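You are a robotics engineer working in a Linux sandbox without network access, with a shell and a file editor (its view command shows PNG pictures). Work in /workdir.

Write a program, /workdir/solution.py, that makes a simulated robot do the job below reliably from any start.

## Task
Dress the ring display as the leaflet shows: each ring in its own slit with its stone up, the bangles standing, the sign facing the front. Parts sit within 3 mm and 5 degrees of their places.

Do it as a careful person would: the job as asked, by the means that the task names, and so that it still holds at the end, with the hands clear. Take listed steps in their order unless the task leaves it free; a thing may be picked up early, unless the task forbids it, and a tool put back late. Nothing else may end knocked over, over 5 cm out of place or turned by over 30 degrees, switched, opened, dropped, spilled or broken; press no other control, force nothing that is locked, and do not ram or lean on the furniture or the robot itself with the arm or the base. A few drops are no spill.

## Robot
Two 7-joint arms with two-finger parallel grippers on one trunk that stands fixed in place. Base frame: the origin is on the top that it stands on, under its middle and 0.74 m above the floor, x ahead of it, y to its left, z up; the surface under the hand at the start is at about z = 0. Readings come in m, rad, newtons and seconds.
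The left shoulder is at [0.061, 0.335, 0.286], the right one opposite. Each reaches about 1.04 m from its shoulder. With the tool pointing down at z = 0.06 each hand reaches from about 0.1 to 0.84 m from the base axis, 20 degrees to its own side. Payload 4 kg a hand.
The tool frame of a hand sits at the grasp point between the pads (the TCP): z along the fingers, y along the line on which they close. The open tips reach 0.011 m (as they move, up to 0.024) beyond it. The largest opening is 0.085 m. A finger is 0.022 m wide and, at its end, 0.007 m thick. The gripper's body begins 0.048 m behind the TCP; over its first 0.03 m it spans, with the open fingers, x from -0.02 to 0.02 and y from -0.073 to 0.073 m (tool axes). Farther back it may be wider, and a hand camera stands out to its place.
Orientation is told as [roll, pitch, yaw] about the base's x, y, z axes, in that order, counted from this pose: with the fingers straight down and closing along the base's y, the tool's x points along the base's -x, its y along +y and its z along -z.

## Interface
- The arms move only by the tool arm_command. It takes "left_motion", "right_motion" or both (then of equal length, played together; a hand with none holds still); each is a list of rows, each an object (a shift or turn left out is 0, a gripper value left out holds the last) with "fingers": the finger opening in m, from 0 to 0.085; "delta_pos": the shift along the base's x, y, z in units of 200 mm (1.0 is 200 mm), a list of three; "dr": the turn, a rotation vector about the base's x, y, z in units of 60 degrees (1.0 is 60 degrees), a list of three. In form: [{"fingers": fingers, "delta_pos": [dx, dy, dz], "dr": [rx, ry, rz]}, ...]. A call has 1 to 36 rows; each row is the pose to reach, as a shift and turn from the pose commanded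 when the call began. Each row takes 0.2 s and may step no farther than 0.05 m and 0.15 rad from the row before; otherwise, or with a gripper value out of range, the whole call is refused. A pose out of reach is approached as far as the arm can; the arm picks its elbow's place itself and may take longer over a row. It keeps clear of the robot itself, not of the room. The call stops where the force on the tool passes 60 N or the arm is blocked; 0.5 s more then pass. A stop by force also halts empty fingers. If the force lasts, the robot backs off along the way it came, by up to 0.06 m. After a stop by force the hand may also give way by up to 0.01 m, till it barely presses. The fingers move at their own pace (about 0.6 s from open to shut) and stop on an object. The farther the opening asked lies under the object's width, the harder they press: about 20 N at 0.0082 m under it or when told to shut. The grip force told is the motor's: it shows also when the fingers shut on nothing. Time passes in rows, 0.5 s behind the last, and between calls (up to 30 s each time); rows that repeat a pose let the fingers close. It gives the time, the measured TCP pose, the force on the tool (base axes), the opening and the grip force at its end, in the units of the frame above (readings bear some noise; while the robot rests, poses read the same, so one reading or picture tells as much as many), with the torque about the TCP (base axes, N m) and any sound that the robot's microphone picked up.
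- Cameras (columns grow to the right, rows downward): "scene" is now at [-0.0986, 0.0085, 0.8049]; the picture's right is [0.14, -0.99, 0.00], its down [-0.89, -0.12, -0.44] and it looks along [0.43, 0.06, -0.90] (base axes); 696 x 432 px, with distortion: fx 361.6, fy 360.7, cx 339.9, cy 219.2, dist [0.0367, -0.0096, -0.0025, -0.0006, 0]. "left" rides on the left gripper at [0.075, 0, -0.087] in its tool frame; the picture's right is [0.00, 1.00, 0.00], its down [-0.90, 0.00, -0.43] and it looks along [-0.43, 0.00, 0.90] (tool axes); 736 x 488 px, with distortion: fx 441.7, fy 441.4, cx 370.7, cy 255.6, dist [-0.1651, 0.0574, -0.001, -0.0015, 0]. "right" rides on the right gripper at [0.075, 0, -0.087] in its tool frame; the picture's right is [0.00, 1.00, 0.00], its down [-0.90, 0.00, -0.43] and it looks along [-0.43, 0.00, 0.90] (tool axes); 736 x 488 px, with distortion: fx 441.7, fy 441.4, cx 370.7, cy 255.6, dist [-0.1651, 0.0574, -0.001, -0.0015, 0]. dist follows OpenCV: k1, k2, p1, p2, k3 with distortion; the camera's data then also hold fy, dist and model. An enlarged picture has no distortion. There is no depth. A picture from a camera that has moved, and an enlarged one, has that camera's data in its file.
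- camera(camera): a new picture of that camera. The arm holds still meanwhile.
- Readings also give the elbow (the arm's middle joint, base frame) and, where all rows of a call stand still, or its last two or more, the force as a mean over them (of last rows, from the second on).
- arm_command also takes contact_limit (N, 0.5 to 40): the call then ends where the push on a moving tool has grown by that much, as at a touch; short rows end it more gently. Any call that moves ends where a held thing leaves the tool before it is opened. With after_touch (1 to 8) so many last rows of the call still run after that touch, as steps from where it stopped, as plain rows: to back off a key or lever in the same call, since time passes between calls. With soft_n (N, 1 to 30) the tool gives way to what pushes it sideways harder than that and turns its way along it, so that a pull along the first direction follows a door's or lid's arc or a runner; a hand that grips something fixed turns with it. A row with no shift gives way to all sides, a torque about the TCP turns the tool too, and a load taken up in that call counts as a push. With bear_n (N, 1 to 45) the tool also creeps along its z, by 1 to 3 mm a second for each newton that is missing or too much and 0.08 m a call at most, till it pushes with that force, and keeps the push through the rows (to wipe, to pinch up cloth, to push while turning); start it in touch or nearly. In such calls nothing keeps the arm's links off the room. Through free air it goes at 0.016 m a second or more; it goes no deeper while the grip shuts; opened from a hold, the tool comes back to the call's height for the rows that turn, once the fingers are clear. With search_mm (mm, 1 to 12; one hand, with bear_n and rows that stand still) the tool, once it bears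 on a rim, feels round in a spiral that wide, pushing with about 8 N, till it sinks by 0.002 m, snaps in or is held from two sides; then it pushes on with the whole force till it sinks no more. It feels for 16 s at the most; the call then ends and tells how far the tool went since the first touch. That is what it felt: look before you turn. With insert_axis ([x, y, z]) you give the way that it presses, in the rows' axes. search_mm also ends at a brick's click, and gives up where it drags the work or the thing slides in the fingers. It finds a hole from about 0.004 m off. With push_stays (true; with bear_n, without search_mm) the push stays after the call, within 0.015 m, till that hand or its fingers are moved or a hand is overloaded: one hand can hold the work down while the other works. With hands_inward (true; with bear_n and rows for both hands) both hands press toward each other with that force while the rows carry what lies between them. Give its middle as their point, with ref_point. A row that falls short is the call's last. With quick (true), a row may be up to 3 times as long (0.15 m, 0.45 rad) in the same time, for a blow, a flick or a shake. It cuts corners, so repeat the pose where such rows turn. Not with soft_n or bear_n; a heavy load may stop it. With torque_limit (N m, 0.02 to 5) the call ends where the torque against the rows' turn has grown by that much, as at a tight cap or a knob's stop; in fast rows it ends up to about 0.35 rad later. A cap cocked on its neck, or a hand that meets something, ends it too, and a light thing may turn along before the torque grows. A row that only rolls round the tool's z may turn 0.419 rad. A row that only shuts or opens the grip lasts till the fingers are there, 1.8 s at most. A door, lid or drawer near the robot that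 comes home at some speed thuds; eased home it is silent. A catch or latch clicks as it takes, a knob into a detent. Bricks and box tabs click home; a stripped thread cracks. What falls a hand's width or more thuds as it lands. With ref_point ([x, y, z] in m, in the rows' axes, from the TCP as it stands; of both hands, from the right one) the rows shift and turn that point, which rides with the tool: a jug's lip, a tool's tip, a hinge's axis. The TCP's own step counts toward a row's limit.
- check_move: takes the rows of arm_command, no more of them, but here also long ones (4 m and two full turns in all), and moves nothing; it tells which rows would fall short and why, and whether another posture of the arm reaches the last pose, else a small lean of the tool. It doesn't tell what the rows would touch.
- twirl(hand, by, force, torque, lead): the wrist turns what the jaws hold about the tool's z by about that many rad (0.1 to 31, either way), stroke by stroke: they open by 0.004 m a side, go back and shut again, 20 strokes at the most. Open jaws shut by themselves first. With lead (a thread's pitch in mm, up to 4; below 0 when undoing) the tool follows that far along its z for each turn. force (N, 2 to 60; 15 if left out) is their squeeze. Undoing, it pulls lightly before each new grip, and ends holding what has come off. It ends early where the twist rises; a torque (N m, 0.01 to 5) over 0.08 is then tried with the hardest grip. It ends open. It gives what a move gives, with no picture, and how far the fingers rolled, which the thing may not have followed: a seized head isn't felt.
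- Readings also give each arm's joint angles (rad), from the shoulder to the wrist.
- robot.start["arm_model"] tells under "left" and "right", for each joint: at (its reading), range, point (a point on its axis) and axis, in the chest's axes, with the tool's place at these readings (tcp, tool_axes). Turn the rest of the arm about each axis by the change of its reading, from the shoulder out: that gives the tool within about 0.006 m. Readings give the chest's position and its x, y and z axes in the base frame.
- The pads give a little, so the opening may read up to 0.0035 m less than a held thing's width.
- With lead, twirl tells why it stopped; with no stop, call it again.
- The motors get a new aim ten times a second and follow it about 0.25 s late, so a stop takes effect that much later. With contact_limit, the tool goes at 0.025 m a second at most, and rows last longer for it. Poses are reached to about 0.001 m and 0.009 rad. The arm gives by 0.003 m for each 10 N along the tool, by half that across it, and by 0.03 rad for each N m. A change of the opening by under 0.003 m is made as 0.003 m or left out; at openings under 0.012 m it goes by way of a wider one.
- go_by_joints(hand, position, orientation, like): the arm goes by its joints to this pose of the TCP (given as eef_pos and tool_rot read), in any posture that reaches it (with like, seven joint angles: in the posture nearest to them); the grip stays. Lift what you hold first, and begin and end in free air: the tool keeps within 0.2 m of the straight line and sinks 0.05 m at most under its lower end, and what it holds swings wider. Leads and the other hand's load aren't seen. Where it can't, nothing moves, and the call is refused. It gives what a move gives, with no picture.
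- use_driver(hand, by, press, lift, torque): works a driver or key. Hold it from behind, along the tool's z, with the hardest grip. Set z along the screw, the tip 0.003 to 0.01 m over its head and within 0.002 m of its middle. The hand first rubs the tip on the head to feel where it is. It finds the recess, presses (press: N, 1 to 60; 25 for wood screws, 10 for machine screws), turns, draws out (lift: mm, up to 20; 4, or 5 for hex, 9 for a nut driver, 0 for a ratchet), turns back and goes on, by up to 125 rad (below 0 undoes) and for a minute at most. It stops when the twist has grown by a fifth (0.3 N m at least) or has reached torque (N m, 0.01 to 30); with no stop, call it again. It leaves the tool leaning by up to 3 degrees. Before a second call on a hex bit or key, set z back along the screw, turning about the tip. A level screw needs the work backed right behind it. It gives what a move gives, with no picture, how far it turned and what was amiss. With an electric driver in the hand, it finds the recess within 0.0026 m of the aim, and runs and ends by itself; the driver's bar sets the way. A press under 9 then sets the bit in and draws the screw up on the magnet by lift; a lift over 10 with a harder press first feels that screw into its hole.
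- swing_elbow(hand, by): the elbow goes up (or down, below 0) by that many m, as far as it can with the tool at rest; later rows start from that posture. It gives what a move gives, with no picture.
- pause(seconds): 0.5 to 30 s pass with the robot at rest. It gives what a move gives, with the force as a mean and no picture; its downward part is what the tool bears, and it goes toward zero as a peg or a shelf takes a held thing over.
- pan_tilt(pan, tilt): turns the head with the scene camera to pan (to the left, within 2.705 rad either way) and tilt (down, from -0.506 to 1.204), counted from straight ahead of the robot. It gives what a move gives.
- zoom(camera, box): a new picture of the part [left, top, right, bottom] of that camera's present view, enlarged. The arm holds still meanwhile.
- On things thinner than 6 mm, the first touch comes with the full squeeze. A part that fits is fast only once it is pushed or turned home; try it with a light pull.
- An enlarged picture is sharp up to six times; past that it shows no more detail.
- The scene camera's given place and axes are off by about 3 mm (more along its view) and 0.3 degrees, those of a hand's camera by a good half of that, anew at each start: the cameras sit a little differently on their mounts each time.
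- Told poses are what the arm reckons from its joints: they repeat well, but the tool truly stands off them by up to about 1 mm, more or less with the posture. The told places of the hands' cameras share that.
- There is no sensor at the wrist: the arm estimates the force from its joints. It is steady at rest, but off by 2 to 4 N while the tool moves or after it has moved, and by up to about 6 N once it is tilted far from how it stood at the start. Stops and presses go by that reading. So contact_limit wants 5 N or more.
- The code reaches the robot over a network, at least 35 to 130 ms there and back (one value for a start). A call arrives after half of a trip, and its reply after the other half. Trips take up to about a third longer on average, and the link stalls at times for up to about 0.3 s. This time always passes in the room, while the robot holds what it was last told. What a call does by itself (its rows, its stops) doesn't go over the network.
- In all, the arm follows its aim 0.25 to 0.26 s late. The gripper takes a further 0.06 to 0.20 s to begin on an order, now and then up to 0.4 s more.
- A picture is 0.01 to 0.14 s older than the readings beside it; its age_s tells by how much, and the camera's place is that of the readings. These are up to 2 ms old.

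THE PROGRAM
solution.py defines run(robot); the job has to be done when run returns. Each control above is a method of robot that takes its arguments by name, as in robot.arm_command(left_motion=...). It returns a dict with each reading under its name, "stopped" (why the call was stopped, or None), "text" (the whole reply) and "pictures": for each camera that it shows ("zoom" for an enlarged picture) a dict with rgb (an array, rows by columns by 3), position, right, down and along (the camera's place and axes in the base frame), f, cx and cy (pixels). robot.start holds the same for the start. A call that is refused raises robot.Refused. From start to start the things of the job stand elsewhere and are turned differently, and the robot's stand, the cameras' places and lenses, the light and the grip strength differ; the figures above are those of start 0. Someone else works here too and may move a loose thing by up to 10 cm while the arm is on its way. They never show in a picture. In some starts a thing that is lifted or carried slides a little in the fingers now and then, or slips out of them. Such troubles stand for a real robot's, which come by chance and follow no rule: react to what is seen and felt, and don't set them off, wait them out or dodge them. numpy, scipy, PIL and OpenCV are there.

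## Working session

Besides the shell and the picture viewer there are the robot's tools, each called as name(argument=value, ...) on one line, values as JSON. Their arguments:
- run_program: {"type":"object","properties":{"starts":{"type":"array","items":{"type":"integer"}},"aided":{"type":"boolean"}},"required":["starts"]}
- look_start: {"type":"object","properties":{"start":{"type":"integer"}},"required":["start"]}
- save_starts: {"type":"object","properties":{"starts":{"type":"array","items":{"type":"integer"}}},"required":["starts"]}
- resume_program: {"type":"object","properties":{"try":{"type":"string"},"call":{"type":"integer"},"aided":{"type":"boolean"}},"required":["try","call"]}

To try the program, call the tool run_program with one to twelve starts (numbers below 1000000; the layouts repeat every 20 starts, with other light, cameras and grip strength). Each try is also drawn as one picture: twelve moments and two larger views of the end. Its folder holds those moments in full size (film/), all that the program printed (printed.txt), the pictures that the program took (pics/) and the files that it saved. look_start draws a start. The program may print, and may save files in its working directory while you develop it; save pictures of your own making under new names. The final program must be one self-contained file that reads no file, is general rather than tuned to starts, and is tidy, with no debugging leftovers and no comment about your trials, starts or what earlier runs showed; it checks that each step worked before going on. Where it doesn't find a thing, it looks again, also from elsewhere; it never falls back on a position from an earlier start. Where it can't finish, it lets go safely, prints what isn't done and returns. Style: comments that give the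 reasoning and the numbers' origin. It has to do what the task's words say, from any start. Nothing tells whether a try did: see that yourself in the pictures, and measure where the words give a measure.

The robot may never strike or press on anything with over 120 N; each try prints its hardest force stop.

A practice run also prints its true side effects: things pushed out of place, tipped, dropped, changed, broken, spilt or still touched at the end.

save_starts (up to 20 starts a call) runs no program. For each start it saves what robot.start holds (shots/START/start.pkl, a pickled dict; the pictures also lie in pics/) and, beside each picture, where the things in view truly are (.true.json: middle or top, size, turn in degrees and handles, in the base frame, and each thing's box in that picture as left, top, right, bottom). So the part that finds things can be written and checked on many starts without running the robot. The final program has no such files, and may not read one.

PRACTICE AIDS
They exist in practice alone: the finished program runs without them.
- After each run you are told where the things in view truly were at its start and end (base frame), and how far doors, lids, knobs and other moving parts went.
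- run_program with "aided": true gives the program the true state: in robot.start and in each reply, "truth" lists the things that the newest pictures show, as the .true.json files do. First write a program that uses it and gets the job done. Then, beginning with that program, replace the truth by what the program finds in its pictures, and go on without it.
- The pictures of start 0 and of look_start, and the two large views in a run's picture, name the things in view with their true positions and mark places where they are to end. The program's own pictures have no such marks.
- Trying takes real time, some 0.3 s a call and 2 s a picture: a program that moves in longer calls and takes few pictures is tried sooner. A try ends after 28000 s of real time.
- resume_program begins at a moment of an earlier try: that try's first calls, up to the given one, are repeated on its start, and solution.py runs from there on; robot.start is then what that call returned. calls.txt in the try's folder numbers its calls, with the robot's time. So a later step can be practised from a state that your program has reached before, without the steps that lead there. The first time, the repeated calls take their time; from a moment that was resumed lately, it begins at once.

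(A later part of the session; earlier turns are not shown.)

```bash
cd /workdir && cat src/90* dev/hook.py dev/mk.sh dev/ev.sh dev/x1.py
```

```text
# ---------------------------------------------------------------- the job

TOUCH = 6       # N; the force reading wanders by up to 4 while the tool moves


class Job:
    def __init__(self, robot):
        self.table = Table(robot)
        self.arms = [Arm(robot, side) for side in ("left", "right")]
        self.planner = Planner(self.table, self.arms)

    # ---- getting about

    def other(self, arm):
        return self.arms[arm is self.arms[0]]

    def obstacles(self, arm, without=None):
        other = self.other(arm)
        return np.vstack([self.table.obstacles(without or arm.load), placed_boxes(other.pose, hand_boxes(other.gap))])

    def travel(self, arm, goal):
        poses = arm.route(goal, self.obstacles(arm))
        if poses is None:
            arm.failed.append(goal)
            raise Trouble(f"no way for the {arm.side} arm")
        arm.follow(poses)

    def park(self, arm):
        """High at its own side, out of the way of the other arm and of the scene camera."""
        for x, y, z, turn in itertools.product((240, 300), (455, 380), (450,), (np.pi, 0)):
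            if not arm.parked:
                poses = arm.route(pose((x, np.sign(arm.shoulder[1]) * y, z), turn * Z) @ DOWN, self.obstacles(arm))
                if poses is not None:
                    arm.follow(poses)
                    arm.parked = True
        if not arm.parked:
            raise Trouble(f"the {arm.side} arm cannot get out of the way")

    def wake(self, arm):
        """Before an arm's first work its camera is checked against its fingers and the deck."""
        if not arm.calibrated:
            self.park(self.other(arm))
            arm.fingers(OPEN)
            self.travel(arm, self.table.stand.pose @ pose((-10, 0, 75), np.pi * Z) @ DOWN)
            for gap in (OPEN, 60, 40):
                arm.fingers(gap)
                picture = arm.picture()
                if arm.calibrate(picture):
                    break
            arm.calibrated = self.anchor(arm, arm.view(picture), 5)
            if not arm.calibrated:
                raise Trouble(f"the {arm.side} camera does not make out the deck")

    # ---- seeing

    def hiding(self, arm, point, without):
        """What may hide something near a point from an arm's camera."""
        other = self.other(arm)
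        hand = [] if other.parked else [Thing("hand", Shape([BAND], finger_boxes(other.gap)), other.pose)]
        return self.table.near(point, without) + hand

    def anchor(self, arm, view, slack=1.2):
        """Bring the view and the arm's readings into agreement with the stand, if enough of it shows."""
        stand = self.table.stand
        others = [part for part in self.table.parts if part.pose is not None and norm((part.pose - arm.pose)[:3, 3]) < 250]
        found = fit(STAND, [view], stand.pose, slack, 0.25 * DEG, others, tries=int(10 * slack))
        if found.quality < 0.45 or found.coverage < 0.08:
            return False
        correction = stand.pose @ inv(found.pose)
        view.camera = correction @ view.camera
        arm.shift((correction @ arm.pose - arm.pose)[:3, 3])
        return True

    def see(self, arm, part, views, shift, turn):
        """Measure a part in an arm's views; it is lost if it is not there."""
        others = self.hiding(arm, part.pose[:3, 3], part)
        found = fit(part.shape, views, part.pose, shift, turn, others, tries=60)
        # A seat fixes what is in it better than a picture can tell, unless the picture speaks against that.
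        for seat in self.table.seats(part):
            if apart(seat.pose, part.pose)[0] < 6:
                seated = fit(part.shape, views, part.alike(seat.pose), part.kind.play[:3],
                             np.array(part.kind.play[3:]) * DEG, others, 12, seat.pose[:3, :3])
                if seated.score > found.score - 0.04 * len(views):
                    found = seated
        if found.quality < part.kind.least or found.coverage < 0.1:
            part.missed.append(part.pose[:3, 3])
            part.lose()
            raise Trouble(f"the {part.name} is not where it was")
        part.pose, part.checked = found.pose, True

    def see_load(self, arm, view):
        """Measure how the part lies in the fingers. They fix it sideways, but it can slide between them."""
        part = arm.load
        fits = [fit(part.shape, [view], arm.pose @ arm.hold, (slide, 0.6, slide), np.array([1.5, tilt, 1.5]) * DEG,
                    tries=tries, axes=arm.pose[:3, :3]) for slide, tilt, tries in ((1, 2, 24), (5, 10, 90))]
        found = fits[int(fits[1].score > fits[0].score + 0.05)]
        if found.quality < 0.7 * part.kind.least:
            raise Trouble(f"the {part.name} is not to be seen between the fingers")
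        arm.hold, part.pose = inv(arm.pose) @ found.pose, found.pose

    def bring(self, arm, at):
        """Carry the load to a pose and measure it there. Returns the view."""
        tool = at @ inv(arm.hold)
        self.travel(arm, tool @ pose((0, 5, -10)))
        earlier = arm.look()
        arm.go(tool, 5, TOUCH)
        view = arm.look()
        self.anchor(arm, view)
        self.see_load(arm, steady(view, earlier))
        return view

    def find_lost(self):
        """Survey the table; then go over it with a hand's camera for what is still missing."""
        for arm in self.arms:
            self.park(arm)
        self.table.survey()
        lost = [part for part in self.table.parts if part.pose is None]
        last = np.reshape([part.last[:2, 3] for part in lost if part.last is not None] or HUB, (-1, 2))
        spots = sorted(itertools.product((220, 400), range(-450, 451, 180)), key=lambda spot: norm(last - spot, axis=1).min())
        for x, y in spots:
            if all(part.pose is not None for part in lost):
                return
            self.search_from(x, y)
        raise Trouble("not everything is to be found")

    def search_from(self, x, y):
        tools = pose((x, y, 190), np.arange(8)[:, None] * np.pi / 4 * Z) @ DOWN
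        costs = np.array([arm.effort(tools) + 2 * arm.parked for arm in self.arms])
        costs[:, hand_room(tools, OPEN, self.table.obstacles()) < 5] = np.inf
        if np.isfinite(costs).any():
            which, tool = np.unravel_index(costs.argmin(), costs.shape)
            arm = self.arms[which]
            self.wake(arm)
            self.park(self.other(arm))
            arm.fingers(OPEN)
            self.travel(arm, tools[tool])
            view = overhead([arm.look()], (x - 220, y - 220, x + 220, y + 220), 20, 0.7)
            self.table.blank_neighbours(view)
            self.table.search(view)

    # ---- handling

    def approach(self, arm, part, grip):
        """Come up to the part in two steps, measuring it at each. Returns the tool's pose for the grip."""
        gap = opening(part.pose @ grip.tool, grip.width, self.obstacles(arm, part))
        arm.fingers(gap)
        # How far the tool has to stand back for the fingertips to be clear of the part.
        clear = tip(gap) - apply(inv(grip.tool), np.vstack([corners(solid) for solid in part.shape.solids]))[:, 2].min()
        clear = min(clear, 25) + 5
        self.travel(arm, part.pose @ grip.tool @ pose(-(clear + 28) * Z))
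        views = [arm.look()]
        self.anchor(arm, views[0])
        self.see(arm, part, views, *((1.5, 4 * DEG) if part.checked else (3, 7 * DEG)))
        if not part.sits():
            self.check_room(arm, part, part.pose @ grip.tool, gap)
            arm.go(part.pose @ grip.tool @ pose(-clear * Z), 15)
            self.see(arm, part, views + [arm.look()], 1, 3 * DEG)
        return part.pose @ grip.tool

    def check_room(self, arm, part, tool, gap):
        if hand_room(tool[None], gap, self.obstacles(arm, part))[0] < 0.3:
            arm.failed.append(tool)
            raise Trouble(f"no room for the fingers at the {part.name}")

    def grasp(self, arm, part, grip, tool):
        # The fingertips swing forward as they shut.
        swing_out = tip(grip.width) - tip(arm.gap)
        touched = arm.go(tool @ pose((swing_out + 2.5) * grip.flat * Z), 2, TOUCH)
        short = (inv(arm.pose) @ tool)[2, 3]
        if touched and short > 1.5:
            arm.go(arm.aim @ pose(-20 * Z), 10)
            arm.failed.append(tool)
            part.lose()
            raise Trouble(f"the fingers met something on their way to the {part.name}")
        if touched or grip.flat:
            arm.go(arm.aim @ pose(((inv(arm.aim) @ arm.pose)[2, 3] - swing_out - 0.5) * Z))
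        gap = arm.gap
        arm.fingers(0)
        if not max(grip.width - 3.5, 0.8) < arm.gap < grip.width + 2:
            arm.fingers(gap)
            arm.go(arm.aim @ pose(-25 * Z), 10)
            arm.failed.append(tool)
            part.checked = False
            raise Trouble(f"the fingers did not shut on the {part.name} as they should")
        # The fingers centre the part and square it to themselves.
        hold = inv(arm.pose) @ part.pose
        arm.hold = nudged(hold, (inv(grip.tool) - hold)[1, 3] * Y, swing(hold[:3, :3] @ grip.tool[:3, 1], Y))
        arm.load, arm.shut_at, part.checked = part, arm.gap, False

    def lift(self, arm):
        """Slowly out of its slot, then above whatever may lie about."""
        part = arm.load
        lowest = apply(part.pose, corners(part.shape.bounds))[:, 2].min()
        arm.go(nudged(arm.aim, 14 * Z), 4)
        arm.go(nudged(arm.aim, max(44 - lowest, 22) * Z - 14 * Z), 15)

    def take(self, part, plan):
        arm = plan.arm
        self.wake(arm)
        if plan.next_grip:
            self.wake(self.other(arm))
        self.park(self.other(arm))
        tool = self.approach(arm, part, plan.grip)
        if not part.sits():
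            self.grasp(arm, part, plan.grip, tool)
            self.lift(arm)

    def release(self, arm):
        gap = opening(arm.pose, arm.gap + 1, self.obstacles(arm))
        arm.load = None
        arm.fingers(max(gap, 13))
        arm.go(arm.aim @ pose(-30 * Z), 10)

    def put(self, plan):
        """Bring the load into the place, let it go and see how it sits."""
        arm, part, place = plan.arm, plan.arm.load, plan.place
        turn = inv(nudged(place.pose, place.drop * Z)) @ plan.goal

        def above(height):
            return nudged(place.pose @ turn, height * Z)

        view = self.bring(arm, above(place.depth + 12))
        if place.host is not self.table.stand:
            self.see(arm, place.host, [view], 1, 1.5 * DEG)
        distance, angle = apart(above(place.depth + 12), part.pose)
        if distance > 5 or angle > 5 * DEG:
            raise Trouble(f"the {part.name} has slid in the fingers")
        self.check_room(arm, part, above(place.drop) @ inv(arm.hold), arm.gap + 4)
        arm.go(above(place.depth + 4) @ inv(arm.hold), 5)
        arm.go(above(place.drop or -3) @ inv(arm.hold), 1.5, TOUCH)
        if part.pose[2, 3] > above(place.drop + 2.2)[2, 3]:
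            arm.go(above(place.depth + 12) @ inv(arm.hold), 5)
            raise Trouble(f"the {part.name} did not go in")
        self.release(arm)
        part.pose = nudged(part.pose, -place.drop * Z)
        view = arm.look()
        self.anchor(arm, view)
        self.see(arm, part, [view], 1.2, 3 * DEG)

    def hand_over(self, plan):
        giver, taker, part = plan.arm, self.other(plan.arm), plan.arm.load
        self.bring(giver, plan.goal)
        self.grasp(taker, part, plan.next_grip, self.approach(taker, part, plan.next_grip))
        self.release(giver)
        self.park(giver)

    def held(self):
        return [arm.load for arm in self.arms if arm.load]

    def undone(self):
        return [part for part in self.table.parts if not (part.checked and part.sits())]

    def step(self, part):
        """Do the next thing for a part, from whatever state it is in."""
        if part in self.held():
            plan = self.planner.plan(part)
            (self.put if plan.place else self.hand_over)(plan)
        elif part.pose is None:
            self.find_lost()
        else:
            self.take(part, self.planner.plan(part))

    def run(self):
        troubles = 0
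        while self.undone() and troubles < 12:
            try:
                self.step((self.held() or self.undone())[0])
            except Trouble as trouble:
                troubles += 1
                print(trouble)
        for arm in self.arms:
            self.park(arm)
        print("Not done:", ", ".join(part.name for part in self.undone()))


def run(robot):
    Job(robot).run()


# ---- development only
import pickle as _pk, time as _tm, traceback as _tb
_EV = []
class _Rec:
    def __init__(s, robot): s._r = robot; s.start = robot.start; s.Refused = robot.Refused; s.log = [('start', {}, robot.start)]; s.t = 0
    def __getattr__(s, name):
        def call(**kw):
            try: r = getattr(s._r, name)(**kw)
            except s.Refused as e:
                s.log.append((name, kw, 'REFUSED ' + str(e))); _note('REFUSED', name, e); raise
            q = dict(r); s.t = r.get('time', s.t)
            q['pictures'] = {k: dict(p, rgb=cv2.imencode('.png', p['rgb'])[1]) for k, p in (r.get('pictures') or {}).items() if name in ('camera', 'zoom')}
            s.log.append((name, kw, q))
            if name == 'check_move' and 'fall short' in r['text']: _note('  check:', r['text'][:260].replace('\n', ' '))
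            return r
        return call
def _sh(T): return 'None' if T is None else '(%.1f %.1f %.1f|%.1f %.1f %.1f)' % (*T[:3, 3], *Rotation.from_matrix(T[:3, :3]).as_euler('xyz', True))
def _note(*a): _EV.append('%4d %6.1f ' % (len(_REC.log) - 1 + _BASE, _REC.t) + ' '.join(map(str, a))); open('events.txt', 'a').write(_EV[-1] + '\n')
def _wrap(cls, name, after=None, before=None):
    f = getattr(cls, name)
    def g(self, *a, **k):
        b = before(self, *a, **k) if before else None
        if isinstance(b, str): _note(b)
        try: r = f(self, *a, **k)
        except Trouble as e:
            if not hasattr(e, 'told'): e.told = 1; _note('TROUBLE', e)
            raise
        if after:
            m = after(self, r, b, *a, **k)
            if m: _note(m)
        return r
    setattr(cls, name, g)
_fit = fit; _FITS = []
def fit(shape, views, guesses, *a, **k):
    r = _fit(shape, views, guesses, *a, **k); _FITS.append(r); return r
_q = lambda i=-1: 'q%.2f c%.2f s%.2f' % (_FITS[i].quality, _FITS[i].coverage, _FITS[i].score)
def _rel(part):
    if part.pose is None or part.place.host.pose is None: return ''
    d = inv(part.alike(part.place.pose)) @ part.pose
    return 'off ' + _sh(d) if norm(d[:3, 3]) < 30 else ''
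def _tr(p):
    tr = next((r['truth'] for n, k, r in _REC.log[::-1] if n == 'camera' and 'truth' in r), None)
    if not tr or p.pose is None: return ''
    tr = tr['things'] if isinstance(tr, dict) else tr
    key = {'frame': 'frame', 'pad': 'ring pad', 'block': 'block', 'sign': 'sign'}.get(p.name, p.name.split()[0] + ' ')
    c = apply(p.pose, p.shape.bounds.mean(0)[None])[0]
    b = min([x for x in tr if key in x['name']] or [None], key=lambda x: x and norm(np.array(x['centre']) * 1000 - c))
    return 'T %s tilt %s' % ((np.array(b['centre']) * 1000).round().astype(int), b['tilt']) if b else 'T unseen'
_J = []
_wrap(Job, 'run', before=lambda s: _J.append(s))
_wrap(Planner, 'plan', after=lambda s, pl, b, p: '%s %s %s %s w%.0f c%.1f tool %s -> %s %s' % ('PUT' if pl.arm.load else 'TAKE', p.name, _sh(p.pose), pl.arm.side, pl.grip.width, pl.grip.cost, _sh(p.pose @ pl.grip.tool @ DOWN), _sh(pl.goal @ pl.grip.tool @ DOWN), ('HANDOVER ' + _sh(pl.goal @ pl.next_grip.tool @ DOWN) if pl.next_grip else '' if pl.place is p.place else 'REFUGE')))
_wrap(Job, 'anchor', after=lambda s, r, b, arm, *a: '  anchor %s %s %s bias %s' % (arm.side, r, _q(), arm.bias.round(1)))
_wrap(Job, 'see', before=lambda s, arm, p, *a: p.pose, after=lambda s, r, b, arm, p, *a: '  see %s %s %s%s %s %s' % (p.name, _sh(p.pose), _q(), '' if _FITS[-1].pose is p.pose else ' FREE', _rel(p), _tr(p)) + (' / ' + _q(-2) if len(_FITS[-2].pose) and norm((_FITS[-2].pose - p.pose)[:3, 3]) < 8 else ''))
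_wrap(Job, 'see_load', before=lambda s, arm, v: arm.hold, after=lambda s, r, b, arm, v: '  load d %s %s / %s %s' % (_sh(inv(b) @ arm.hold), _q(-2), _q(), _rel(arm.load)) + _tr(arm.load))
_wrap(Job, 'grasp', after=lambda s, r, b, arm, p, g, t: '  grasp gap %.1f err %s' % (arm.gap, _sh(inv(t) @ arm.pose)))
_wrap(Job, 'release', before=lambda s, arm: '  release %s F %s' % (_rel(arm.load), arm.force))
_wrap(Job, 'travel'); _wrap(Job, 'park'); _wrap(Job, 'put'); _wrap(Job, 'step')
_wrap(Arm, 'follow', after=lambda s, r, b, *a, **k: '  touch F %s %s' % (s.force, _rel(s.load) if s.load else '') if r else None)
_wrap(Arm, 'calibrate', after=lambda s, r, b, p: '  calibrate %s %s %s' % (s.side, _q(), s.mount[:3, 3].round(2)))
_wrap(Table, 'survey', after=lambda s, r, b: 'SURVEY ' + _sh(s.stand.pose) + ' ' + '; '.join('%s %s' % (p.name, _sh(p.pose)) for p in s.parts if not p.checked))
_wrap(Part, 'lose', before=lambda s: '  lose %s %s' % (s.name, _q() if _FITS else ''))
_AF = 'bias mount calibrated parked hold failed aim shut_at white'.split()
_STATES = {}
def _save(J):
    import copy
    T = J.table
    _STATES[len(_REC.log) - 1 + _BASE] = copy.deepcopy(dict(table={k: v for k, v in vars(T).items() if k in ('white',)}, things=[{k: v for k, v in vars(t).items() if k in 'pose checked last missed troubles trim'.split()} for t in [T.stand, T.leaflet, T.basket] + T.parts],
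        arms=[dict({k: v for k, v in vars(a).items() if k in _AF}, load=T.parts.index(a.load) if a.load else None) for a in J.arms]))
def _restore(J, st):
    T = J.table; vars(T).update(st['table'])
    for t, d in zip([T.stand, T.leaflet, T.basket] + T.parts, st['things']): vars(t).update(d)
    for a, d in zip(J.arms, st['arms']):
        vars(a).update(d); a.load = None if d['load'] is None else T.parts[d['load']]; a.read(_REC.start)
_wrap(Job, 'step', before=lambda s, p: _save(s))
_RESUME, _BASE = globals().get('_RESUME'), globals().get('_BASE', 0)
if _RESUME and _RESUME != "none":
    import base64 as _b64
    _wrap(Job, '__init__', after=lambda s, r, b, rb: _restore(s, _pk.loads(_b64.b64decode(_RESUME))))
_run = globals().get('experiment', run)
def run(robot):
    global _REC
    np.set_printoptions(precision=1, suppress=True, linewidth=200)
    _REC = _Rec(robot); t = _tm.time(); open('events.txt', 'w')
    if _RESUME:
        _REC.start = dict(robot.pause(seconds=0.5), pictures={k: robot.camera(camera=k)['pictures'][k] for k in ('left', 'right')}); _REC.log = [('start', {}, _REC.start)]; globals()['_BASE'] += 3
    try: _run(_REC)
    except Exception: _note(_tb.format_exc()); raise
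    finally:
        _note('END real %.0f cpu %.0f' % (_tm.time() - t, _tm.process_time()))
        if 'replay' not in vars(robot): _pk.dump(_REC.log, open('log.pkl', 'wb')); _pk.dump((_BASE, _STATES), open('states.pkl', 'wb'))
#!/bin/bash
# mk.sh [extra.py|-] [run call]  builds solution.py with the recorder (and a saved state); mk.sh final builds the plain file
cd /workdir
if [ "$1" = final ]; then cat src/[0-9]*.py > solution.py; else
 cat src/[0-9]*.py > solution.py
 [ -n "$1" -a "$1" != - ] && cat $1 >> solution.py
 [ -n "$2" ] && python - $2 $3 >> solution.py <<'P'
import sys,pickle,glob,base64
b,S=pickle.load(open(glob.glob(f'/workdir/runs/{sys.argv[1]}*/states.pkl')[0],'rb')); c=int(sys.argv[2])
if c not in S: print(list(S),file=sys.stderr)
print('\n_RESUME, _BASE = %r, %d'%(base64.b64encode(pickle.dumps(S[c])),c))
P
 cat dev/hook.py >> solution.py
fi
python -m py_compile solution.py && wc -l solution.py
#!/bin/bash
# ev.sh run from to : events without anchors
f=$(ls -d /workdir/runs/$1*|head -1)/events.txt
awk -v a=${2:-0} -v b=${3:-99999} '$1>=a && $1<=b' $f | grep -v -e '  anchor .* True' | cut -c1-${W:-200}

_RESUME, _BASE = 'none', 121
def experiment(robot):
    J = Job(robot); [J.park(a) for a in J.arms]; T = J.table; T.survey()
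    for p in T.parts[:4]: p.pose = p.place.pose
    ring = T.parts[4]; pad = ring.place.host
    J.take(ring, J.planner.plan(ring)); arm = [a for a in J.arms if a.load][0]
    plan = J.planner.plan(ring); turn = inv(ring.place.pose) @ plan.goal
    grip = [g for g in RINGS.grips if g.cost == 0]
    def above(h, dy=0, roll=0): return nudged(ring.place.pose @ turn, (0, dy, h), roll * DEG * X)
    def measure():
        v = arm.look(); J.anchor(arm, v); J.see(arm, pad, [v], 1, 1.5 * DEG)
        oth = J.hiding(arm, ring.pose[:3, 3], ring)
        f = fit(RING, [v], ring.alike(ring.place.pose), (.4, .4, .3), np.array([6, 3, 2]) * DEG, oth, 60, pad.pose[:3, :3]); ring.pose = f.pose
        d = f.pose @ inv(ring.alike(ring.place.pose)); head = apply(f.pose, 14 * Z[None])[0] - apply(ring.place.pose, 14 * Z[None])[0]
        return 'rot %s head %s q%.2f pad %s %s' % (rotvec(d) / DEG, head, f.quality, pad.pose[:2, 3], _tr(ring))
    for dy, h, roll in [(0, -3, 0), (0, 0.6, 0), (0, 2, 0), (.8, -3, 0), (-.8, -3, 0), (.8, .6, 0), (-.8, .6, 0), (0, .6, 4), (0, .6, -4), (0, -3, 4), (0, -3, 0), (0, 0.6, 0), (0, 3.5, 0), (1.6, .6, 0)]:
        v = J.bring(arm, above(21)); J.see(arm, pad, [v], 1, 1.5 * DEG)
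        arm.go(above(13, dy, roll) @ inv(arm.hold), 5)
        t = arm.go(above(h, dy, roll) @ inv(arm.hold), 1.5, TOUCH); arm.read(robot.pause(seconds=.5))
        at = (ring.pose - ring.place.pose)[:3, 3]; F = arm.force
        J.release(arm); m = measure()
        _note('EXP', dy, h, roll, 'touch', t, at, F, m)
        g = min(grip, key=lambda g: apart(ring.pose @ g.tool, arm.pose)[1])
        tool = ring.pose @ g.tool; arm.go(tool @ pose(-12 * Z), 10); J.grasp(arm, ring, g, tool); arm.go(nudged(arm.aim, 25 * Z), 4)
```

```bash
cd /workdir && cat dev/lib.py dev/t15.py dev/t18.py dev/t26.py; ls runs shots | head -80
```

```text
import glob,pickle,time,sys,json,types
import numpy as np
SRC=''.join(open(f).read() for f in sorted(glob.glob('/workdir/src/[0-9]*.py')))
exec(compile(SRC,'src','exec'),globals())
np.set_printoptions(precision=2,suppress=True,linewidth=180)
def draw(view,items,s=2,crop=None,blur=1,others=(),size=None):
    im=view.rgb[...,::-1].copy(); im[view.usable==0]=im[view.usable==0]//2+np.uint8([40,0,0])
    allu=[]
    marks=[]
    for shape,T in items:
        sg=Sighting(view,shape,T[None],others); sup=sg.measure(T[None],blur)[0][0]
        P,_=shape.outline(apply(inv(T),view.eye[None])[None]); u=view.project(apply(T,P[0])); allu.append(u)
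        marks+=[(a,b) for a,b,c in zip(u,sup,sg.seen[0]) if c]
    x0=y0=0
    if crop:
        u=np.vstack(allu); c=(u.min(0)+u.max(0))/2; h=max((u.max(0)-u.min(0)).max()/2+crop,10); x0,y0=c-h; s=(size or 480)/(2*h)
        im=cv2.warpAffine(im,np.array([[s,0,(.5-x0)*s-.5],[0,s,(.5-y0)*s-.5]]),(size or 480,)*2,flags=cv2.INTER_CUBIC)
    else: im=cv2.resize(im,None,fx=s,fy=s,interpolation=cv2.INTER_CUBIC)
    for a,b in marks:
        cv2.circle(im,tuple(int(x) for x in ((a-(x0,y0)+.5)*s-.5)*16),20,(0,int(255*min(1,b*1.5)),int(255*min(1,2*(1-b)))),-1,16,4)
    return im
def mont(ims,cols,out='/workdir/v/a.png',labels=None):
    ims=list(ims); h=max(i.shape[0] for i in ims); w=max(i.shape[1] for i in ims)
    ims=[cv2.copyMakeBorder(i,0,h-i.shape[0],0,w-i.shape[1],0) for i in ims]
    for i,l in zip(ims,labels or []): cv2.putText(i,str(l),(3,14),0,.5,(0,255,255),1)
    while len(ims)%cols: ims.append(ims[0]*0)
    cv2.imwrite(out,np.vstack([np.hstack(ims[i:i+cols]) for i in range(0,len(ims),cols)]))
def show(T): return np.r_[T[:3,3],rotvec(T)/DEG]
def load(run):
    L=pickle.load(open(glob.glob(f'/workdir/runs/{run}/log.pkl')[0],'rb'))
    for n,k,r in L[1:]:
        if isinstance(r,dict):
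            for p in r['pictures'].values(): p['rgb']=cv2.imdecode(p['rgb'],1)
    return L
def hand_views(L,fingers=False):
    rb=types.SimpleNamespace(start=L[0][2]); A={k:Arm(rb,k) for k in ('left','right')}; out=[]; N={}; done=set()
    for k,a in A.items():
        n=a.mount.copy(); n[:3,3]=(75,0,-87.4); N[k]=(n,(a.pose@a.mount-a.pose@n)[:3,3])
    for i,(n,k,r) in enumerate(L):
        if n in('arm_command','pause') and isinstance(r,dict):
            for a in A.values(): a.read(r)
        if n=='camera' and k['camera']!='scene':
            a=A[k['camera']]; p=r['pictures'][a.side]
            if L[i-1][0]!='pause': a.pose=nudged(told_camera(p),-N[a.side][1])@inv(N[a.side][0])
            if a.side not in done and a.gap>80 and a.calibrate(p): done.add(a.side)
            v=a.view(p,fingers); v.tool=a.pose; v.gap=a.gap; v.i=i; v.truth=r.get('truth'); v.side=a.side; out.append(v)
    return out
def old_views(run='004_start0',fingers=False):
    C=np.load('/workdir/dev/cam4.npy'); C=pose(C[:3]*1000,C[3:]); out=[]
    for p in pickle.load(open(f'/workdir/runs/{run}/log.pkl','rb')):
        v=View.of(p,nudged(told_camera(p),(1.33,-.3,-.05))@C); T=pose(p['tcp']*1000); T[:3,:3]=p['R']; v.tool=T; v.gap=p['gap']*1000; v.truth=p.get('truth')
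        if not fingers:
            for b in finger_boxes(v.gap): v.blank(apply(T,corners(b)),2)
        out.append(v)
    return out
SH={24:(0,-100,0),25:(0,0,0),29:(-50,-100,0),31:(0,50,0),34:(0,0,0),38:(0,0,0)}
def mosaic(s,grain=.7):
    L=load(f'010_start{s}'); Zs=[r['pictures']['zoom'] for n,k,r in L if n=='zoom']
    return overhead([View.of(z) for z in Zs[1:]],(50,-650,550,520),20,grain),View.of(Zs[0]),View.of([r['pictures']['scene'] for n,k,r in L if n=='camera'][0] if 0 else [r['pictures']['scene'] for n,k,r in L if n=='camera' and k['camera']=='scene'][0])
Ob=lambda shape,T:types.SimpleNamespace(shape=shape,pose=T)
def plane(view,T,lo,hi,s,grid):
    a,b=np.meshgrid(np.arange(lo[0],hi[0],s),np.arange(hi[1],lo[1],-s))
    u=view.project(apply(T,np.stack([a,b,0*a],-1).reshape(-1,3))).reshape(a.shape+(2,)).astype(np.float32)
    im=cv2.remap(view.rgb,u,None,cv2.INTER_CUBIC)[...,::-1].copy()
    for x in np.arange(np.ceil(lo[0]/grid)*grid,hi[0],grid): c=int(round((x-lo[0])/s)); im[::6,min(c,im.shape[1]-1)]=(0,255,0); cv2.putText(im,'%.0f'%x,(c,10),0,.35,(0,0,255))
    for x in np.arange(np.ceil(lo[1]/grid)*grid,hi[1],grid): c=int(round((hi[1]-x)/s)); im[min(c,im.shape[0]-1),::6]=(0,255,0); cv2.putText(im,'%.0f'%x,(0,c),0,.35,(0,0,255))
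    return im
def tune(make,p0,groups,blurs=(3,1.8,1,1),sig=3.,others=None):
    """groups: [views, pose, shift slack, turn slack]; joint GN over params and poses; make(p,g)->Shape"""
    names=list(p0); p=np.array([p0[k] for k in names],float); G=[list(g) for g in groups]; T0=[g[1].copy() for g in G]; n=len(p)
    for blur in blurs:
        for it in range(4):
            N=n+6*len(G); H=np.zeros((N,N)); b=np.zeros(N); H[:n,:n]+=np.eye(n)/sig**2; q=[]
            for gi,g in enumerate(G):
                mk=lambda p:make(types.SimpleNamespace(**dict(zip(names,p))),g); sh=mk(p); alt=[mk(p+1e-4*np.eye(n)[j]) for j in range(n)]; T=g[1]
                ix=np.r_[np.arange(n),n+6*gi+np.arange(6)]; sl=np.r_[np.broadcast_to(g[2],3),np.broadcast_to(g[3],3)]
                d=inv(T0[gi])@T; H[ix[n:],ix[n:]]+=1/sl**2; b[ix[n:]]-=np.r_[d[:3,3],rotvec(d)]/sl**2
                for v in g[0]:
                    sg=Sighting(v,sh,T[None],others(g) if others else ()); s,w,J=[x[0] for x in sg.measure(T[None],blur)]; e=apply(inv(T),v.eye[None])[None]; P=sh.outline(e)[0][0]
                    Jp=np.stack([((a.outline(e)[0][0]-P)/1e-4*J[:,:3]).sum(1) if len(a.points)==len(P) else 0*s for a in alt],1); J=np.hstack([Jp,J]); W=s*4/blur**2
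                    H[np.ix_(ix,ix)]+=J.T@(J*W[:,None]); b[ix]+=J.T@(W*w); q.append(s.sum()/max(sg.seen.sum(),1))
            st=np.linalg.solve(H,b); p+=st[:n]
            for gi,g in enumerate(G): g[1]=g[1]@pose(st[n+6*gi:][:3],st[n+6*gi:][3:6])
    sd=np.sqrt(np.diag(inv(H)))
    print(' '.join('%s=%.2f(%.2f)'%(k,x,e) for k,x,e in zip(names,p,sd)),'| q %.2f'%np.mean(q))
    return types.SimpleNamespace(**dict(zip(names,p))),[g[1] for g in G]
from lib import *
def fake(s):
    L=load(f'010_start{s}'); Zs=[r for n,k,r in L if n=='zoom']; sc=[r for n,k,r in L if n=='camera' and k['camera']=='scene'][0]; q=Zs[1:]+Zs[:1]
    return types.SimpleNamespace(pan_tilt=lambda **k:0,camera=lambda **k:sc,zoom=lambda **k:q.pop(0))
w=Table.weigh; log={}
def weigh(self,part,*a):
    r=w(self,part,*a); log.setdefault(part,[]).append((r[0],r[1].pose)); return r
Table.weigh=weigh
for s in map(int,sys.argv[1:]) if sys.argv[1:] else SH:
    t=time.time(); T=Table(fake(s)); T.survey(); tr=json.load(open(f'/workdir/shots/{s%20}/pics/000_scene.true.json'))['things']
    print(s,show(T.stand.pose),T.white,'t %.1f'%(time.time()-t)); R=[]
    for p in T.parts:
        if p.pose is None: R.append(p.name+' LOST'); continue
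        key={'frame':'frame','pad':'ring pad','block':'block','sign':'sign'}.get(p.name,p.name.split()[0]+' ')
        c=apply(p.pose,p.shape.bounds.mean(0)[None])[0]; b=min([x for x in tr if key in x['name'] and(key!='red ' or x['name'][:3]=='red')] or [dict(centre=c/1000,tilt=-1)],key=lambda x:norm(np.array(x['centre'])*1000-c))
        ev=max(e for e,P in log[p] if norm(P[:3,3]-p.pose[:3,3])<8); alt=max([e for e,P in log[p] if all(norm(P[:3,3]-q.pose[:3,3])>8 for q in T.parts if q.pose is not None and (q is p or q.name==p.name))]+[-1])
        R.append('%s %s tilt %.0f/%d ev %.2f/%.2f'%(p.name,(c-np.array(b['centre'])*1000).round().astype(int),angle_between(p.pose[:3,2],Z)/DEG,b['tilt'],ev,alt))
    print('   ','; '.join(R))
    for p in T.parts:
        if p.pose is None:
            for e,P in log[p]: print('%.2f'%e,show(P),T.vacant(p,P))
            print([x for x in tr if 'pad' in x['name']])
from lib import *
def fake(s):
    L=load(f'010_start{s}'); Zs=[r for n,k,r in L if n=='zoom']; sc=[r for n,k,r in L if n=='camera' and k['camera']=='scene'][0]; q=Zs[1:]+Zs[:1]
    return types.SimpleNamespace(start=L[0][2],pan_tilt=lambda **k:0,camera=lambda **k:sc,zoom=lambda **k:q.pop(0))
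eul=lambda T:np.r_[T[:3,3],Rotation.from_matrix(T[:3,:3]).as_euler('xyz',True)].round().astype(int)
def dry(J,parts=None,quiet=False):
  for p in parts or J.table.parts:
    out=[]
    for it in range(5):
        t=time.time()
        try: pl=J.planner.plan(p)
        except Trouble as e: out.append('NONE'); break
        a=pl.arm; out.append(f'{a.side} w{pl.grip.width:.0f} c{pl.grip.cost:.1f} {eul(p.pose@pl.grip.tool@DOWN)} {eul(pl.goal@pl.grip.tool@DOWN)} %.1fs'%(time.time()-t)+(' HANDOVER' if pl.next_grip else '' if pl.place is p.place else ' REFUGE'))
        a.load=None; p.pose=pl.goal
        if pl.next_grip: o=J.other(a); o.load=p; o.hold=inv(pl.next_grip.tool); o.gap=pl.next_grip.width
        else: p.pose=nudged(pl.goal,-pl.place.drop*Z)
        for b in J.arms: b.parked=b is not a
        if pl.place is p.place: break
    for a in J.arms: a.load=None
    if not quiet or len(out)>1 or out[0]=='NONE': print('  ',p.name,'\n       '.join(out))
if __name__=='__main__':
  for s in map(int,sys.argv[1:]):
    J=Job(fake(s)); J.table.survey(); print(s); dry(J,quiet=s!=24)
from t18 import *
for s,n in ((24,'pink ring'),(34,'green ring')):
    J=Job(fake(s)); J.table.survey(); p=[p for p in J.table.parts if p.name==n][0]; print(eul(p.pose),eul(inv(J.table.stand.pose)@p.pose))
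    pickle.dump([q.pose for q in J.table.things()],open(f'world{s}.pkl','wb'))
    O=J.table.obstacles(p)
    for g in p.kind.grips:
        T=p.pose@g.tool; lean=angle_between(T[:3,2],-Z)/DEG
        if lean<45:
            hb=placed_boxes(T@pose(-2*Z),hand_boxes(g.width+4)); c=[clearance(hb[None],o[None],5)[0] for o in O]; k=np.argmin(c)
            print(g.width,g.cost,eul(T@DOWN),[a.effort(T[None])[0].round(1) for a in J.arms],'%.1f'%c[k],O[k][[0,4]].round().ravel(),np.argmin([clearance(h[None,None],O,5)[0] for h in hb]))
runs:
002_start1
003_start0
004_start0
005_start0
006_start20
007_start0
008_start0
009_start24
010_start24
010_start25
010_start29
010_start31
010_start34
010_start38
011_start0
012_start0
013_start0
014_start0
015_start0
016_start0
017_start0

shots:
0
1
10
11
12
13
14
15
16
17
18
19
2
3
4
5
6
7
8
9
```

```bash
cd /workdir && for r in 014 015 016; do echo == $r; tail -n 12 runs/${r}_start0/events.txt | cut -c1-200; ls runs/${r}_start0; done; cat runs/017_start0/events.txt | grep EXP | cut -c1-220
```

```text
== 014
             ~^^^^^^^^^^^^^^^
  File "solution.py", line 1620, in run
    self.park(arm)
    ~~~~~~~~~^^^^^
  File "solution.py", line 1651, in g
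    try: r = f(self, *a, **k)
             ~^^^^^^^^^^^^^^^
  File "solution.py", line 1385, in park
    raise Trouble(f"the {arm.side} arm cannot get out of the way")
<run_path>.Trouble: the left arm cannot get out of the way

 473  542.6 END real 566 cpu 60
calls.txt
events.txt
film
film.png
log.pkl
pics
printed.txt
solution.py
== 015
 223  312.8 Traceback (most recent call last):
  File "solution.py", line 1736, in run
    try: _run(_REC)
         ~~~~^^^^^^
  File "solution.py", line 1629, in experiment
    J = Job(robot); J.find_lost(); T = J.table; ring = T.parts[4]; pad = ring.place.host
                    ~~~~~~~~~~~^^
  File "solution.py", line 1472, in find_lost
    raise Trouble("not everything is to be found")
<run_path>.Trouble: not everything is to be found

 223  312.8 END real 187 cpu 61
calls.txt
events.txt
film
film.png
log.pkl
pics
printed.txt
solution.py
states.pkl
== 016
    ~~~~~~~~^^^^^^^^^^^^^^^^^^^^^^^^^^^^^^^^^^^^^^^^^^^^^^^^^^^^^^^^^^^^^^^^^^^^^^^
  File "solution.py", line 1681, in g
    m = after(self, r, b, *a, **k)
  File "solution.py", line 1705, in <lambda>
    _wrap(Job, 'see', before=lambda s, arm, p, *a: p.pose, after=lambda s, r, b, arm, p, *a: '  see %s %s %s%s %s %s' % (p.name, _sh(p.pose), _q(), '' if _FITS[-1].pose is p.pose else ' FREE', _rel(p)
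                                                                                                                                                                                                        
  File "solution.py", line 1698, in _tr
    c = apply(p.pose, p.shape.bounds.mean(0)[None])[0] - _J[0].arms[0].bias * 0
                                                         ~~^^^
IndexError: list index out of range

 150  190.6 END real 42 cpu 17
calls.txt
events.txt
film
film.png
log.pkl
pics
printed.txt
solution.py
states.pkl
 171  213.7 EXP 0 -3 0 touch True [-0.  -0.3 -0.2] [-1.2  1.8  0.1] rot [-3.1 -2.4  0.8] head [-0.4  0.8 -0. ] q0.43 pad [258.9  84.7] T [222  84  46] tilt 3
 189  233.5 EXP 0 0.6 0 touch False [-0.3  0.6  1.1] [ 0.  -0.1  1.3] rot [-4.  -1.2  0.1] head [-0.4  1.   0. ] q0.44 pad [258.5  84.4] T [222  84  46] tilt 4
 207  253.3 EXP 0 2 0 touch False [ 0.2 -0.3  2. ] [ 1.  -0.3 -1. ] rot [-2.5 -1.2  0.8] head [-0.4  0.7  0. ] q0.41 pad [258.4  84.7] T [222  84  46] tilt 2
 225  273.7 EXP 0.8 -3 0 touch True [0.1 0.6 0.8] [-0.4  0.3 -0.5] rot [-0.3 -0.9  0.4] head [-0.5  0.3  0.1] q0.41 pad [258.8  84.6] T [222  84  46] tilt 0
 243  294.1 EXP -0.8 -3 0 touch True [ 0.2 -1.2  0.2] [0.2 0.6 0.5] rot [-22.9   0.    2. ] head [-0.2  5.7 -1. ] q0.40 pad [259.6  84.2] T [224  85  46] tilt 22
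```

View /workdir/start0/pics/000_scene.png

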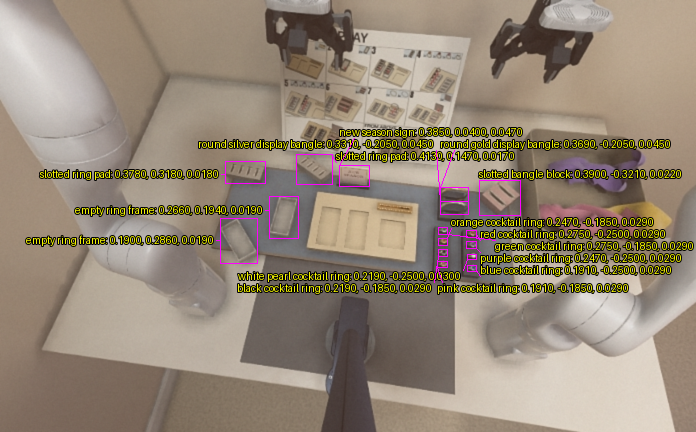

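```bash
cd /workdir && dev/mk.sh -
```

```text
1717 solution.py
```

run_program(starts=[0], aided=true)

```text
start 0: the program ran to its end; ended at 1412 s after 1015 calls; force stops 0; side effects: none; picture: runs/018_start0/film.png
truly, at the start (base frame, m): empty ring frame middle [0.266, 0.194, 0.019], turned -92.0 degrees; slotted ring pad middle [0.413, 0.147, 0.017], turned -36.0 degrees; empty ring frame middle [0.19, 0.286, 0.019], turned -49.0 degrees; slotted ring pad middle [0.378, 0.318, 0.018], turned -4.0 degrees; white pearl cocktail ring middle [0.219, -0.25, 0.03], turned -90.0 degrees; pink cocktail ring middle [0.191, -0.185, 0.029], turned -90.0 degrees; red cocktail ring middle [0.275, -0.25, 0.029], turned -90.0 degrees; orange cocktail ring middle [0.247, -0.185, 0.029], turned -90.0 degrees; blue cocktail ring middle [0.191, -0.25, 0.029], turned -90.0 degrees; green cocktail ring middle [0.275, -0.185, 0.029], turned -90.0 degrees; purple cocktail ring middle [0.247, -0.25, 0.029], turned -90.0 degrees; black cocktail ring middle [0.219, -0.185, 0.029], turned -90.0 degrees; slotted bangle block middle [0.39, -0.321, 0.022], turned -134.0 degrees; round gold display bangle middle [0.369, -0.205, 0.045], turned -90.0 degrees; round silver display bangle middle [0.331, -0.205, 0.045], turned -90.0 degrees; new season sign middle [0.385, 0.04, 0.047], turned -90.0 degrees
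truly, at the end (base frame, m): empty ring frame middle [0.255, 0.016, 0.03], turned -90.0 degrees; slotted ring pad middle [0.254, 0.083, 0.033], turned -90.0 degrees; empty ring frame middle [0.254, 0.083, 0.03], turned -90.0 degrees; slotted ring pad middle [0.344, 0.25, 0.018], turned -90.0 degrees; white pearl cocktail ring middle [0.219, -0.25, 0.03], turned -90.0 degrees; pink cocktail ring middle [0.191, -0.185, 0.029], turned -90.0 degrees; red cocktail ring middle [0.275, -0.25, 0.029], turned -90.0 degrees; orange cocktail ring middle [0.247, -0.185, 0.029], turned -90.0 degrees; blue cocktail ring middle [0.191, -0.25, 0.029], turned -90.0 degrees; green cocktail ring middle [0.275, -0.185, 0.029], turned -90.0 degrees; purple cocktail ring middle [0.247, -0.25, 0.029], turned -90.0 degrees; black cocktail ring middle [0.219, -0.185, 0.029], turned -90.0 degrees; slotted bangle block middle [0.39, -0.321, 0.022], turned -134.0 degrees; round gold display bangle middle [0.369, -0.205, 0.045], turned -90.0 degrees; round silver display bangle middle [0.331, -0.205, 0.045], turned -90.0 degrees; new season sign middle [0.385, 0.04, 0.047], turned -90.0 degrees
the frame is not where it was
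the frame is not where it was
not everything is to be found
not everything is to be found
not everything is to be found
not everything is to be found
not everything is to be found
not everything is to be found
not everything is to be found
not everything is to be found
not everything is to be found
not everything is to be found
Not done: frame, pad, orange ring, red ring, pink ring, pearl ring, black ring, purple ring, green ring, blue ring, block, gold bangle, silver bangle, sign
```

```bash
cd /workdir; dev/ev.sh 018 0 200 | head -70
```

```text
  15   13.4 SURVEY (272.4 1.0 24.1|0.0 0.0 -0.1) frame (194.8 287.4 17.4|1.5 0.0 41.1); frame (270.4 194.6 18.0|0.6 0.0 177.6); pad (417.4 147.6 16.2|9.3 6.5 55.7); pad (382.3 318.6 17.7|-0.3 -0.7 86.
  15   13.4 TAKE frame (194.8 287.4 17.4|1.5 0.0 41.1) right w45 c0.0 tool (195.2 287.0 38.5|-1.5 -0.0 -138.9) -> (258.5 84.1 49.7|0.0 -0.0 179.9) 
  21   37.9   calibrate right q0.83 c1.00 s0.52 [ 75.1   2.1 -88.6]
  26   45.0   anchor right False q0.26 c0.01 s0.01 bias [ 4.3  0.9 -0. ]
  26   45.0   see frame (193.9 287.4 18.2|2.8 -0.5 40.7) q0.56 c0.81 s0.21  T [190 286  19] tilt 0
  29   48.4   see frame (193.9 287.2 18.0|2.1 -0.1 40.8) q0.54 c1.58 s0.38  T [190 286  19] tilt 0 / q0.56 c0.81 s0.21
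  31   52.4   grasp gap 45.2 err (0.3 -0.1 0.1|0.1 0.1 -0.1)
  33   54.7 PUT frame (193.6 287.0 54.0|2.2 -0.1 40.9) right w45 c0.0 tool (194.4 286.6 75.1|-2.2 0.1 -139.1) -> (258.8 84.1 49.7|-0.0 0.1 179.9) 
  40   60.8   load d (0.1 -0.1 0.1|-1.5 -0.1 -0.0) q0.56 c0.69 s0.17 / q0.56 c0.69 s0.17 off (0.3 0.5 16.9|-1.6 -0.1 -0.1)T [254  83  46] tilt 2
  42   64.5   touch F [2.3 0.4 1.1] off (0.2 0.6 0.6|-0.0 -0.1 -0.0)
  42   64.5   release off (0.2 0.6 0.6|-0.0 -0.1 -0.0) F [2.3 0.4 1.1]
  46   68.0   see frame (258.6 84.4 28.7|-0.0 0.0 -0.1) q0.54 c0.81 s0.19 off (0.1 0.3 0.1|-0.0 0.0 -0.0) T [254  83  30] tilt 0 / q0.54 c0.81 s0.20
  46   68.0 TAKE frame (270.4 194.6 18.0|0.6 0.0 177.6) right w45 c0.0 tool (270.4 194.8 39.1|0.6 0.0 177.6) -> (258.4 17.1 49.7|0.0 -0.0 179.9) 
  51   71.8   anchor right False q0.81 c0.06 s0.03 bias [ 4.4  1.1 -0.1]
  51   71.8   see frame (270.5 194.9 18.2|1.6 0.7 177.7) q0.59 c0.80 s0.23  T [266 194  19] tilt 0
  54   74.5   see frame (270.4 195.2 18.0|-0.5 0.4 177.7) q0.60 c1.62 s0.49  T [266 194  19] tilt 0 / q0.59 c0.80 s0.23
  56   78.6   grasp gap 44.8 err (-0.4 0.0 -0.0|-0.2 0.1 0.0)
  58   81.2 PUT frame (270.6 195.3 54.2|-0.3 0.4 177.6) right w45 c0.0 tool (270.0 195.2 75.4|-0.3 0.5 177.6) -> (258.0 17.1 49.8|0.0 0.1 179.9) 
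  65   87.4   load d (0.0 0.1 0.2|0.4 -0.2 -0.0) q0.51 c0.69 s0.15 / q0.50 c0.70 s0.14 off (-0.3 -0.1 17.2|0.3 -0.3 0.0)T [254  16  46] tilt 1
  67   91.4   touch F [-1.1  1.3  1.3] off (-0.3 -0.6 0.7|-0.1 0.1 0.1)
  67   91.4   release off (-0.3 -0.6 0.7|-0.1 0.1 0.1) F [-1.1  1.3  1.3]
  71   95.0   see frame (258.7 17.5 28.6|0.1 0.0 -179.9) q0.52 c0.81 s0.18 off (-0.3 -0.5 0.0|0.1 0.0 0.1) T [255  16  30] tilt 0 / q0.53 c0.81 s0.18
  71   95.0 TAKE pad (417.4 147.6 16.2|9.3 6.5 55.7) right w39 c0.0 tool (422.2 147.6 40.5|-9.3 -6.5 -124.3) -> (258.6 84.4 61.5|0.0 -0.0 179.9) 
  76  101.7   anchor right False q0.64 c0.07 s0.02 bias [ 4.4  1.2 -0.1]
  76  101.7   see pad (417.3 148.0 16.6|9.6 7.0 55.4) q0.79 c0.85 s0.41  T [413 147  17] tilt 12
  79  104.3   see pad (417.1 148.0 16.5|9.7 7.1 55.6) q0.77 c1.70 s0.79  T [413 147  17] tilt 12 / q0.79 c0.85 s0.41
  81  108.3   grasp gap 39.2 err (-0.1 0.8 0.4|-0.1 -0.2 -0.1)
  83  110.9 PUT pad (417.5 148.2 62.5|9.6 7.1 55.7) right w39 c0.0 tool (422.5 148.3 86.5|-9.6 -7.3 -124.3) -> (258.5 84.4 61.1|0.0 -0.2 179.9) 
  90  117.1   load d (0.2 -0.0 -0.2|0.1 0.2 -0.1) q0.74 c0.79 s0.34 / q0.73 c0.79 s0.34 off (0.3 0.1 25.6|0.1 0.2 -0.2)T [254  83  59] tilt 1
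  90  117.1   see frame (258.7 84.4 28.6|0.0 0.1 -0.1) q0.49 c0.19 s0.03 off (0.2 0.4 -0.0|0.0 0.1 -0.0) T [254  83  30] tilt 0 / q0.55 c0.19 s0.04
  92  121.6   release off (-0.7 -0.3 4.8|0.1 0.1 -0.0) F [1.2 0.7 0.7]
  96  125.1   see pad (258.4 84.0 32.3|0.0 0.3 -0.3) q0.81 c0.80 s0.40 off (-0.3 -0.4 0.2|0.0 0.2 -0.2) T [254  83  33] tilt 0 / q0.81 c0.80 s0.41
  96  125.1 TAKE pad (382.3 318.6 17.7|-0.3 -0.7 86.2) right w39 c0.0 tool (381.9 314.6 44.2|0.3 12.7 -93.8) -> (255.0 17.5 63.2|0.1 12.0 -179.9) 
 101  131.3   anchor right False q0.29 c0.03 s0.01 bias [ 4.4  1.2 -0.1]
 101  131.3   see pad (382.3 319.7 17.9|0.5 0.3 86.0) q0.83 c0.79 s0.42  T [378 318  18] tilt 0
 104  133.9   see pad (382.3 319.7 17.9|0.3 0.1 85.9) q0.84 c1.59 s0.85  T [378 318  18] tilt 0 / q0.83 c0.79 s0.42
 106  138.4   grasp gap 39.2 err (0.3 -0.1 -0.3|-0.1 0.0 -0.0)
 108  141.0 PUT pad (382.5 319.5 53.0|0.2 0.1 86.1) right w39 c0.0 tool (382.4 316.0 80.0|-0.2 11.9 -94.0) -> (255.2 17.5 63.6|0.1 12.0 -179.9) 
 115  148.2   load d (-0.1 -0.0 0.2|-0.1 0.2 -0.0) q0.66 c0.73 s0.26 / q0.66 c0.73 s0.26 off (-0.4 -0.4 26.9|-0.3 0.3 0.1)T [254  16  59] tilt 0
 115  148.2   lose frame q0.76 c0.10 s0.04
 115  148.2 TROUBLE the frame is not where it was
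 115  148.2 PUT pad (258.4 17.1 59.0|-0.4 0.3 0.2) right w39 c0.0 tool (254.9 17.3 85.8|0.3 12.0 -179.7) -> (345.2 248.4 44.3|-0.1 12.2 -135.1) REFUGE
 122  156.2   anchor right False q0.45 c0.02 s0.01 bias [ 4.2  1.1 -0.5]
 122  156.2   load d (-0.0 0.0 -0.1|-0.2 -0.0 0.0) q0.72 c0.73 s0.31 / q0.72 c0.73 s0.31 T [344 249  30] tilt 0
 124  159.5   release  F [ 0.9 -0.1  4.9]
 128  163.6   anchor right False q0.43 c0.02 s0.01 bias [ 4.2  1.1 -0.5]
 128  163.6   see pad (347.7 250.8 17.6|0.0 0.3 44.8) q0.81 c0.81 s0.42  T [343 249  18] tilt 0
 140  170.0 SURVEY (272.4 1.0 24.1|0.0 0.0 -0.1) frame None; orange ring (251.2 -183.7 25.6|-0.3 0.3 0.2); red ring (278.7 -248.6 25.3|0.6 0.9 -0.6); pink ring (195.4 -183.8 25.8|-0.8 -0.4 0.5); pearl
 146  183.2   calibrate left q0.80 c1.00 s0.49 [ 75.5   1.5 -87.1]
 156  195.8 TAKE frame (259.1 17.3 28.4|0.3 0.5 0.9) left w45 c0.0 tool (259.3 17.2 49.6|-0.3 -0.5 -179.1) -> (258.4 17.1 49.7|0.0 -0.0 179.9) 
 161  204.3   see frame (258.7 17.5 28.6|-0.0 0.0 0.1) q0.50 c0.79 s0.15 off (0.3 0.4 -0.0|-0.0 0.0 0.2) T [255  16  30] tilt 0 / q0.50 c0.78 s0.16
 161  204.3 TAKE pad (347.7 250.8 17.6|0.0 0.3 44.8) left w39 c0.0 tool (347.8 250.9 42.4|-0.0 -0.3 -135.2) -> (258.7 17.5 61.4|0.0 -0.0 -179.9) 
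 166  209.8   anchor left False q0.51 c0.03 s0.01 bias [4.6 1.1 0.2]
 166  209.8   see pad (347.9 250.6 17.9|0.2 0.5 45.0) q0.81 c0.85 s0.43  T [343 249  18] tilt 0
 169  212.5   see pad (347.9 250.5 17.6|-0.1 0.5 45.0) q0.77 c1.70 s0.80  T [343 249  18] tilt 0 / q0.81 c0.85 s0.43
 171  217.2   grasp gap 39.2 err (0.3 0.3 -0.3|-0.1 -0.0 0.2)
 173  219.6 PUT pad (347.4 250.5 53.7|-0.2 0.5 44.8) left w39 c0.0 tool (347.7 250.9 78.8|0.2 -0.5 -135.2) -> (259.0 17.5 61.7|0.0 -0.1 -179.9) 
 180  225.8   load d (0.1 0.1 -0.0|0.1 0.0 -0.2) q0.67 c0.79 s0.29 / q0.66 c0.79 s0.29 off (0.2 0.8 26.8|0.2 -0.1 -0.1)T [254  17  59] tilt 1
 180  225.8   lose frame q0.41 c0.17 s0.02
 180  225.8 TROUBLE the frame is not where it was
 180  225.8 PUT pad (259.0 18.3 58.9|0.1 -0.0 -0.1) left w39 c0.0 tool (259.1 18.2 84.1|0.0 0.0 -179.9) -> (347.9 250.9 42.7|0.1 -0.1 -179.9) REFUGE
 187  233.1   anchor left False q0.57 c0.05 s0.01 bias [4.5 1.1 0.2]
 187  233.1   load d (-0.1 0.0 -0.1|0.1 0.1 0.3) q0.70 c0.79 s0.31 / q0.70 c0.79 s0.31 T [343 250  30] tilt 1
 189  236.4   touch F [-1.2  0.2 -0.5] 
 189  236.4   release  F [-1.2  0.2 -0.5]
 193  239.9   anchor left False q0.64 c0.06 s0.02 bias [4.5 1.1 0.2]
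 193  239.9   see pad (348.1 251.0 17.7|-0.2 0.5 -0.2) q0.83 c0.85 s0.45  T [344 250  18] tilt 0
```

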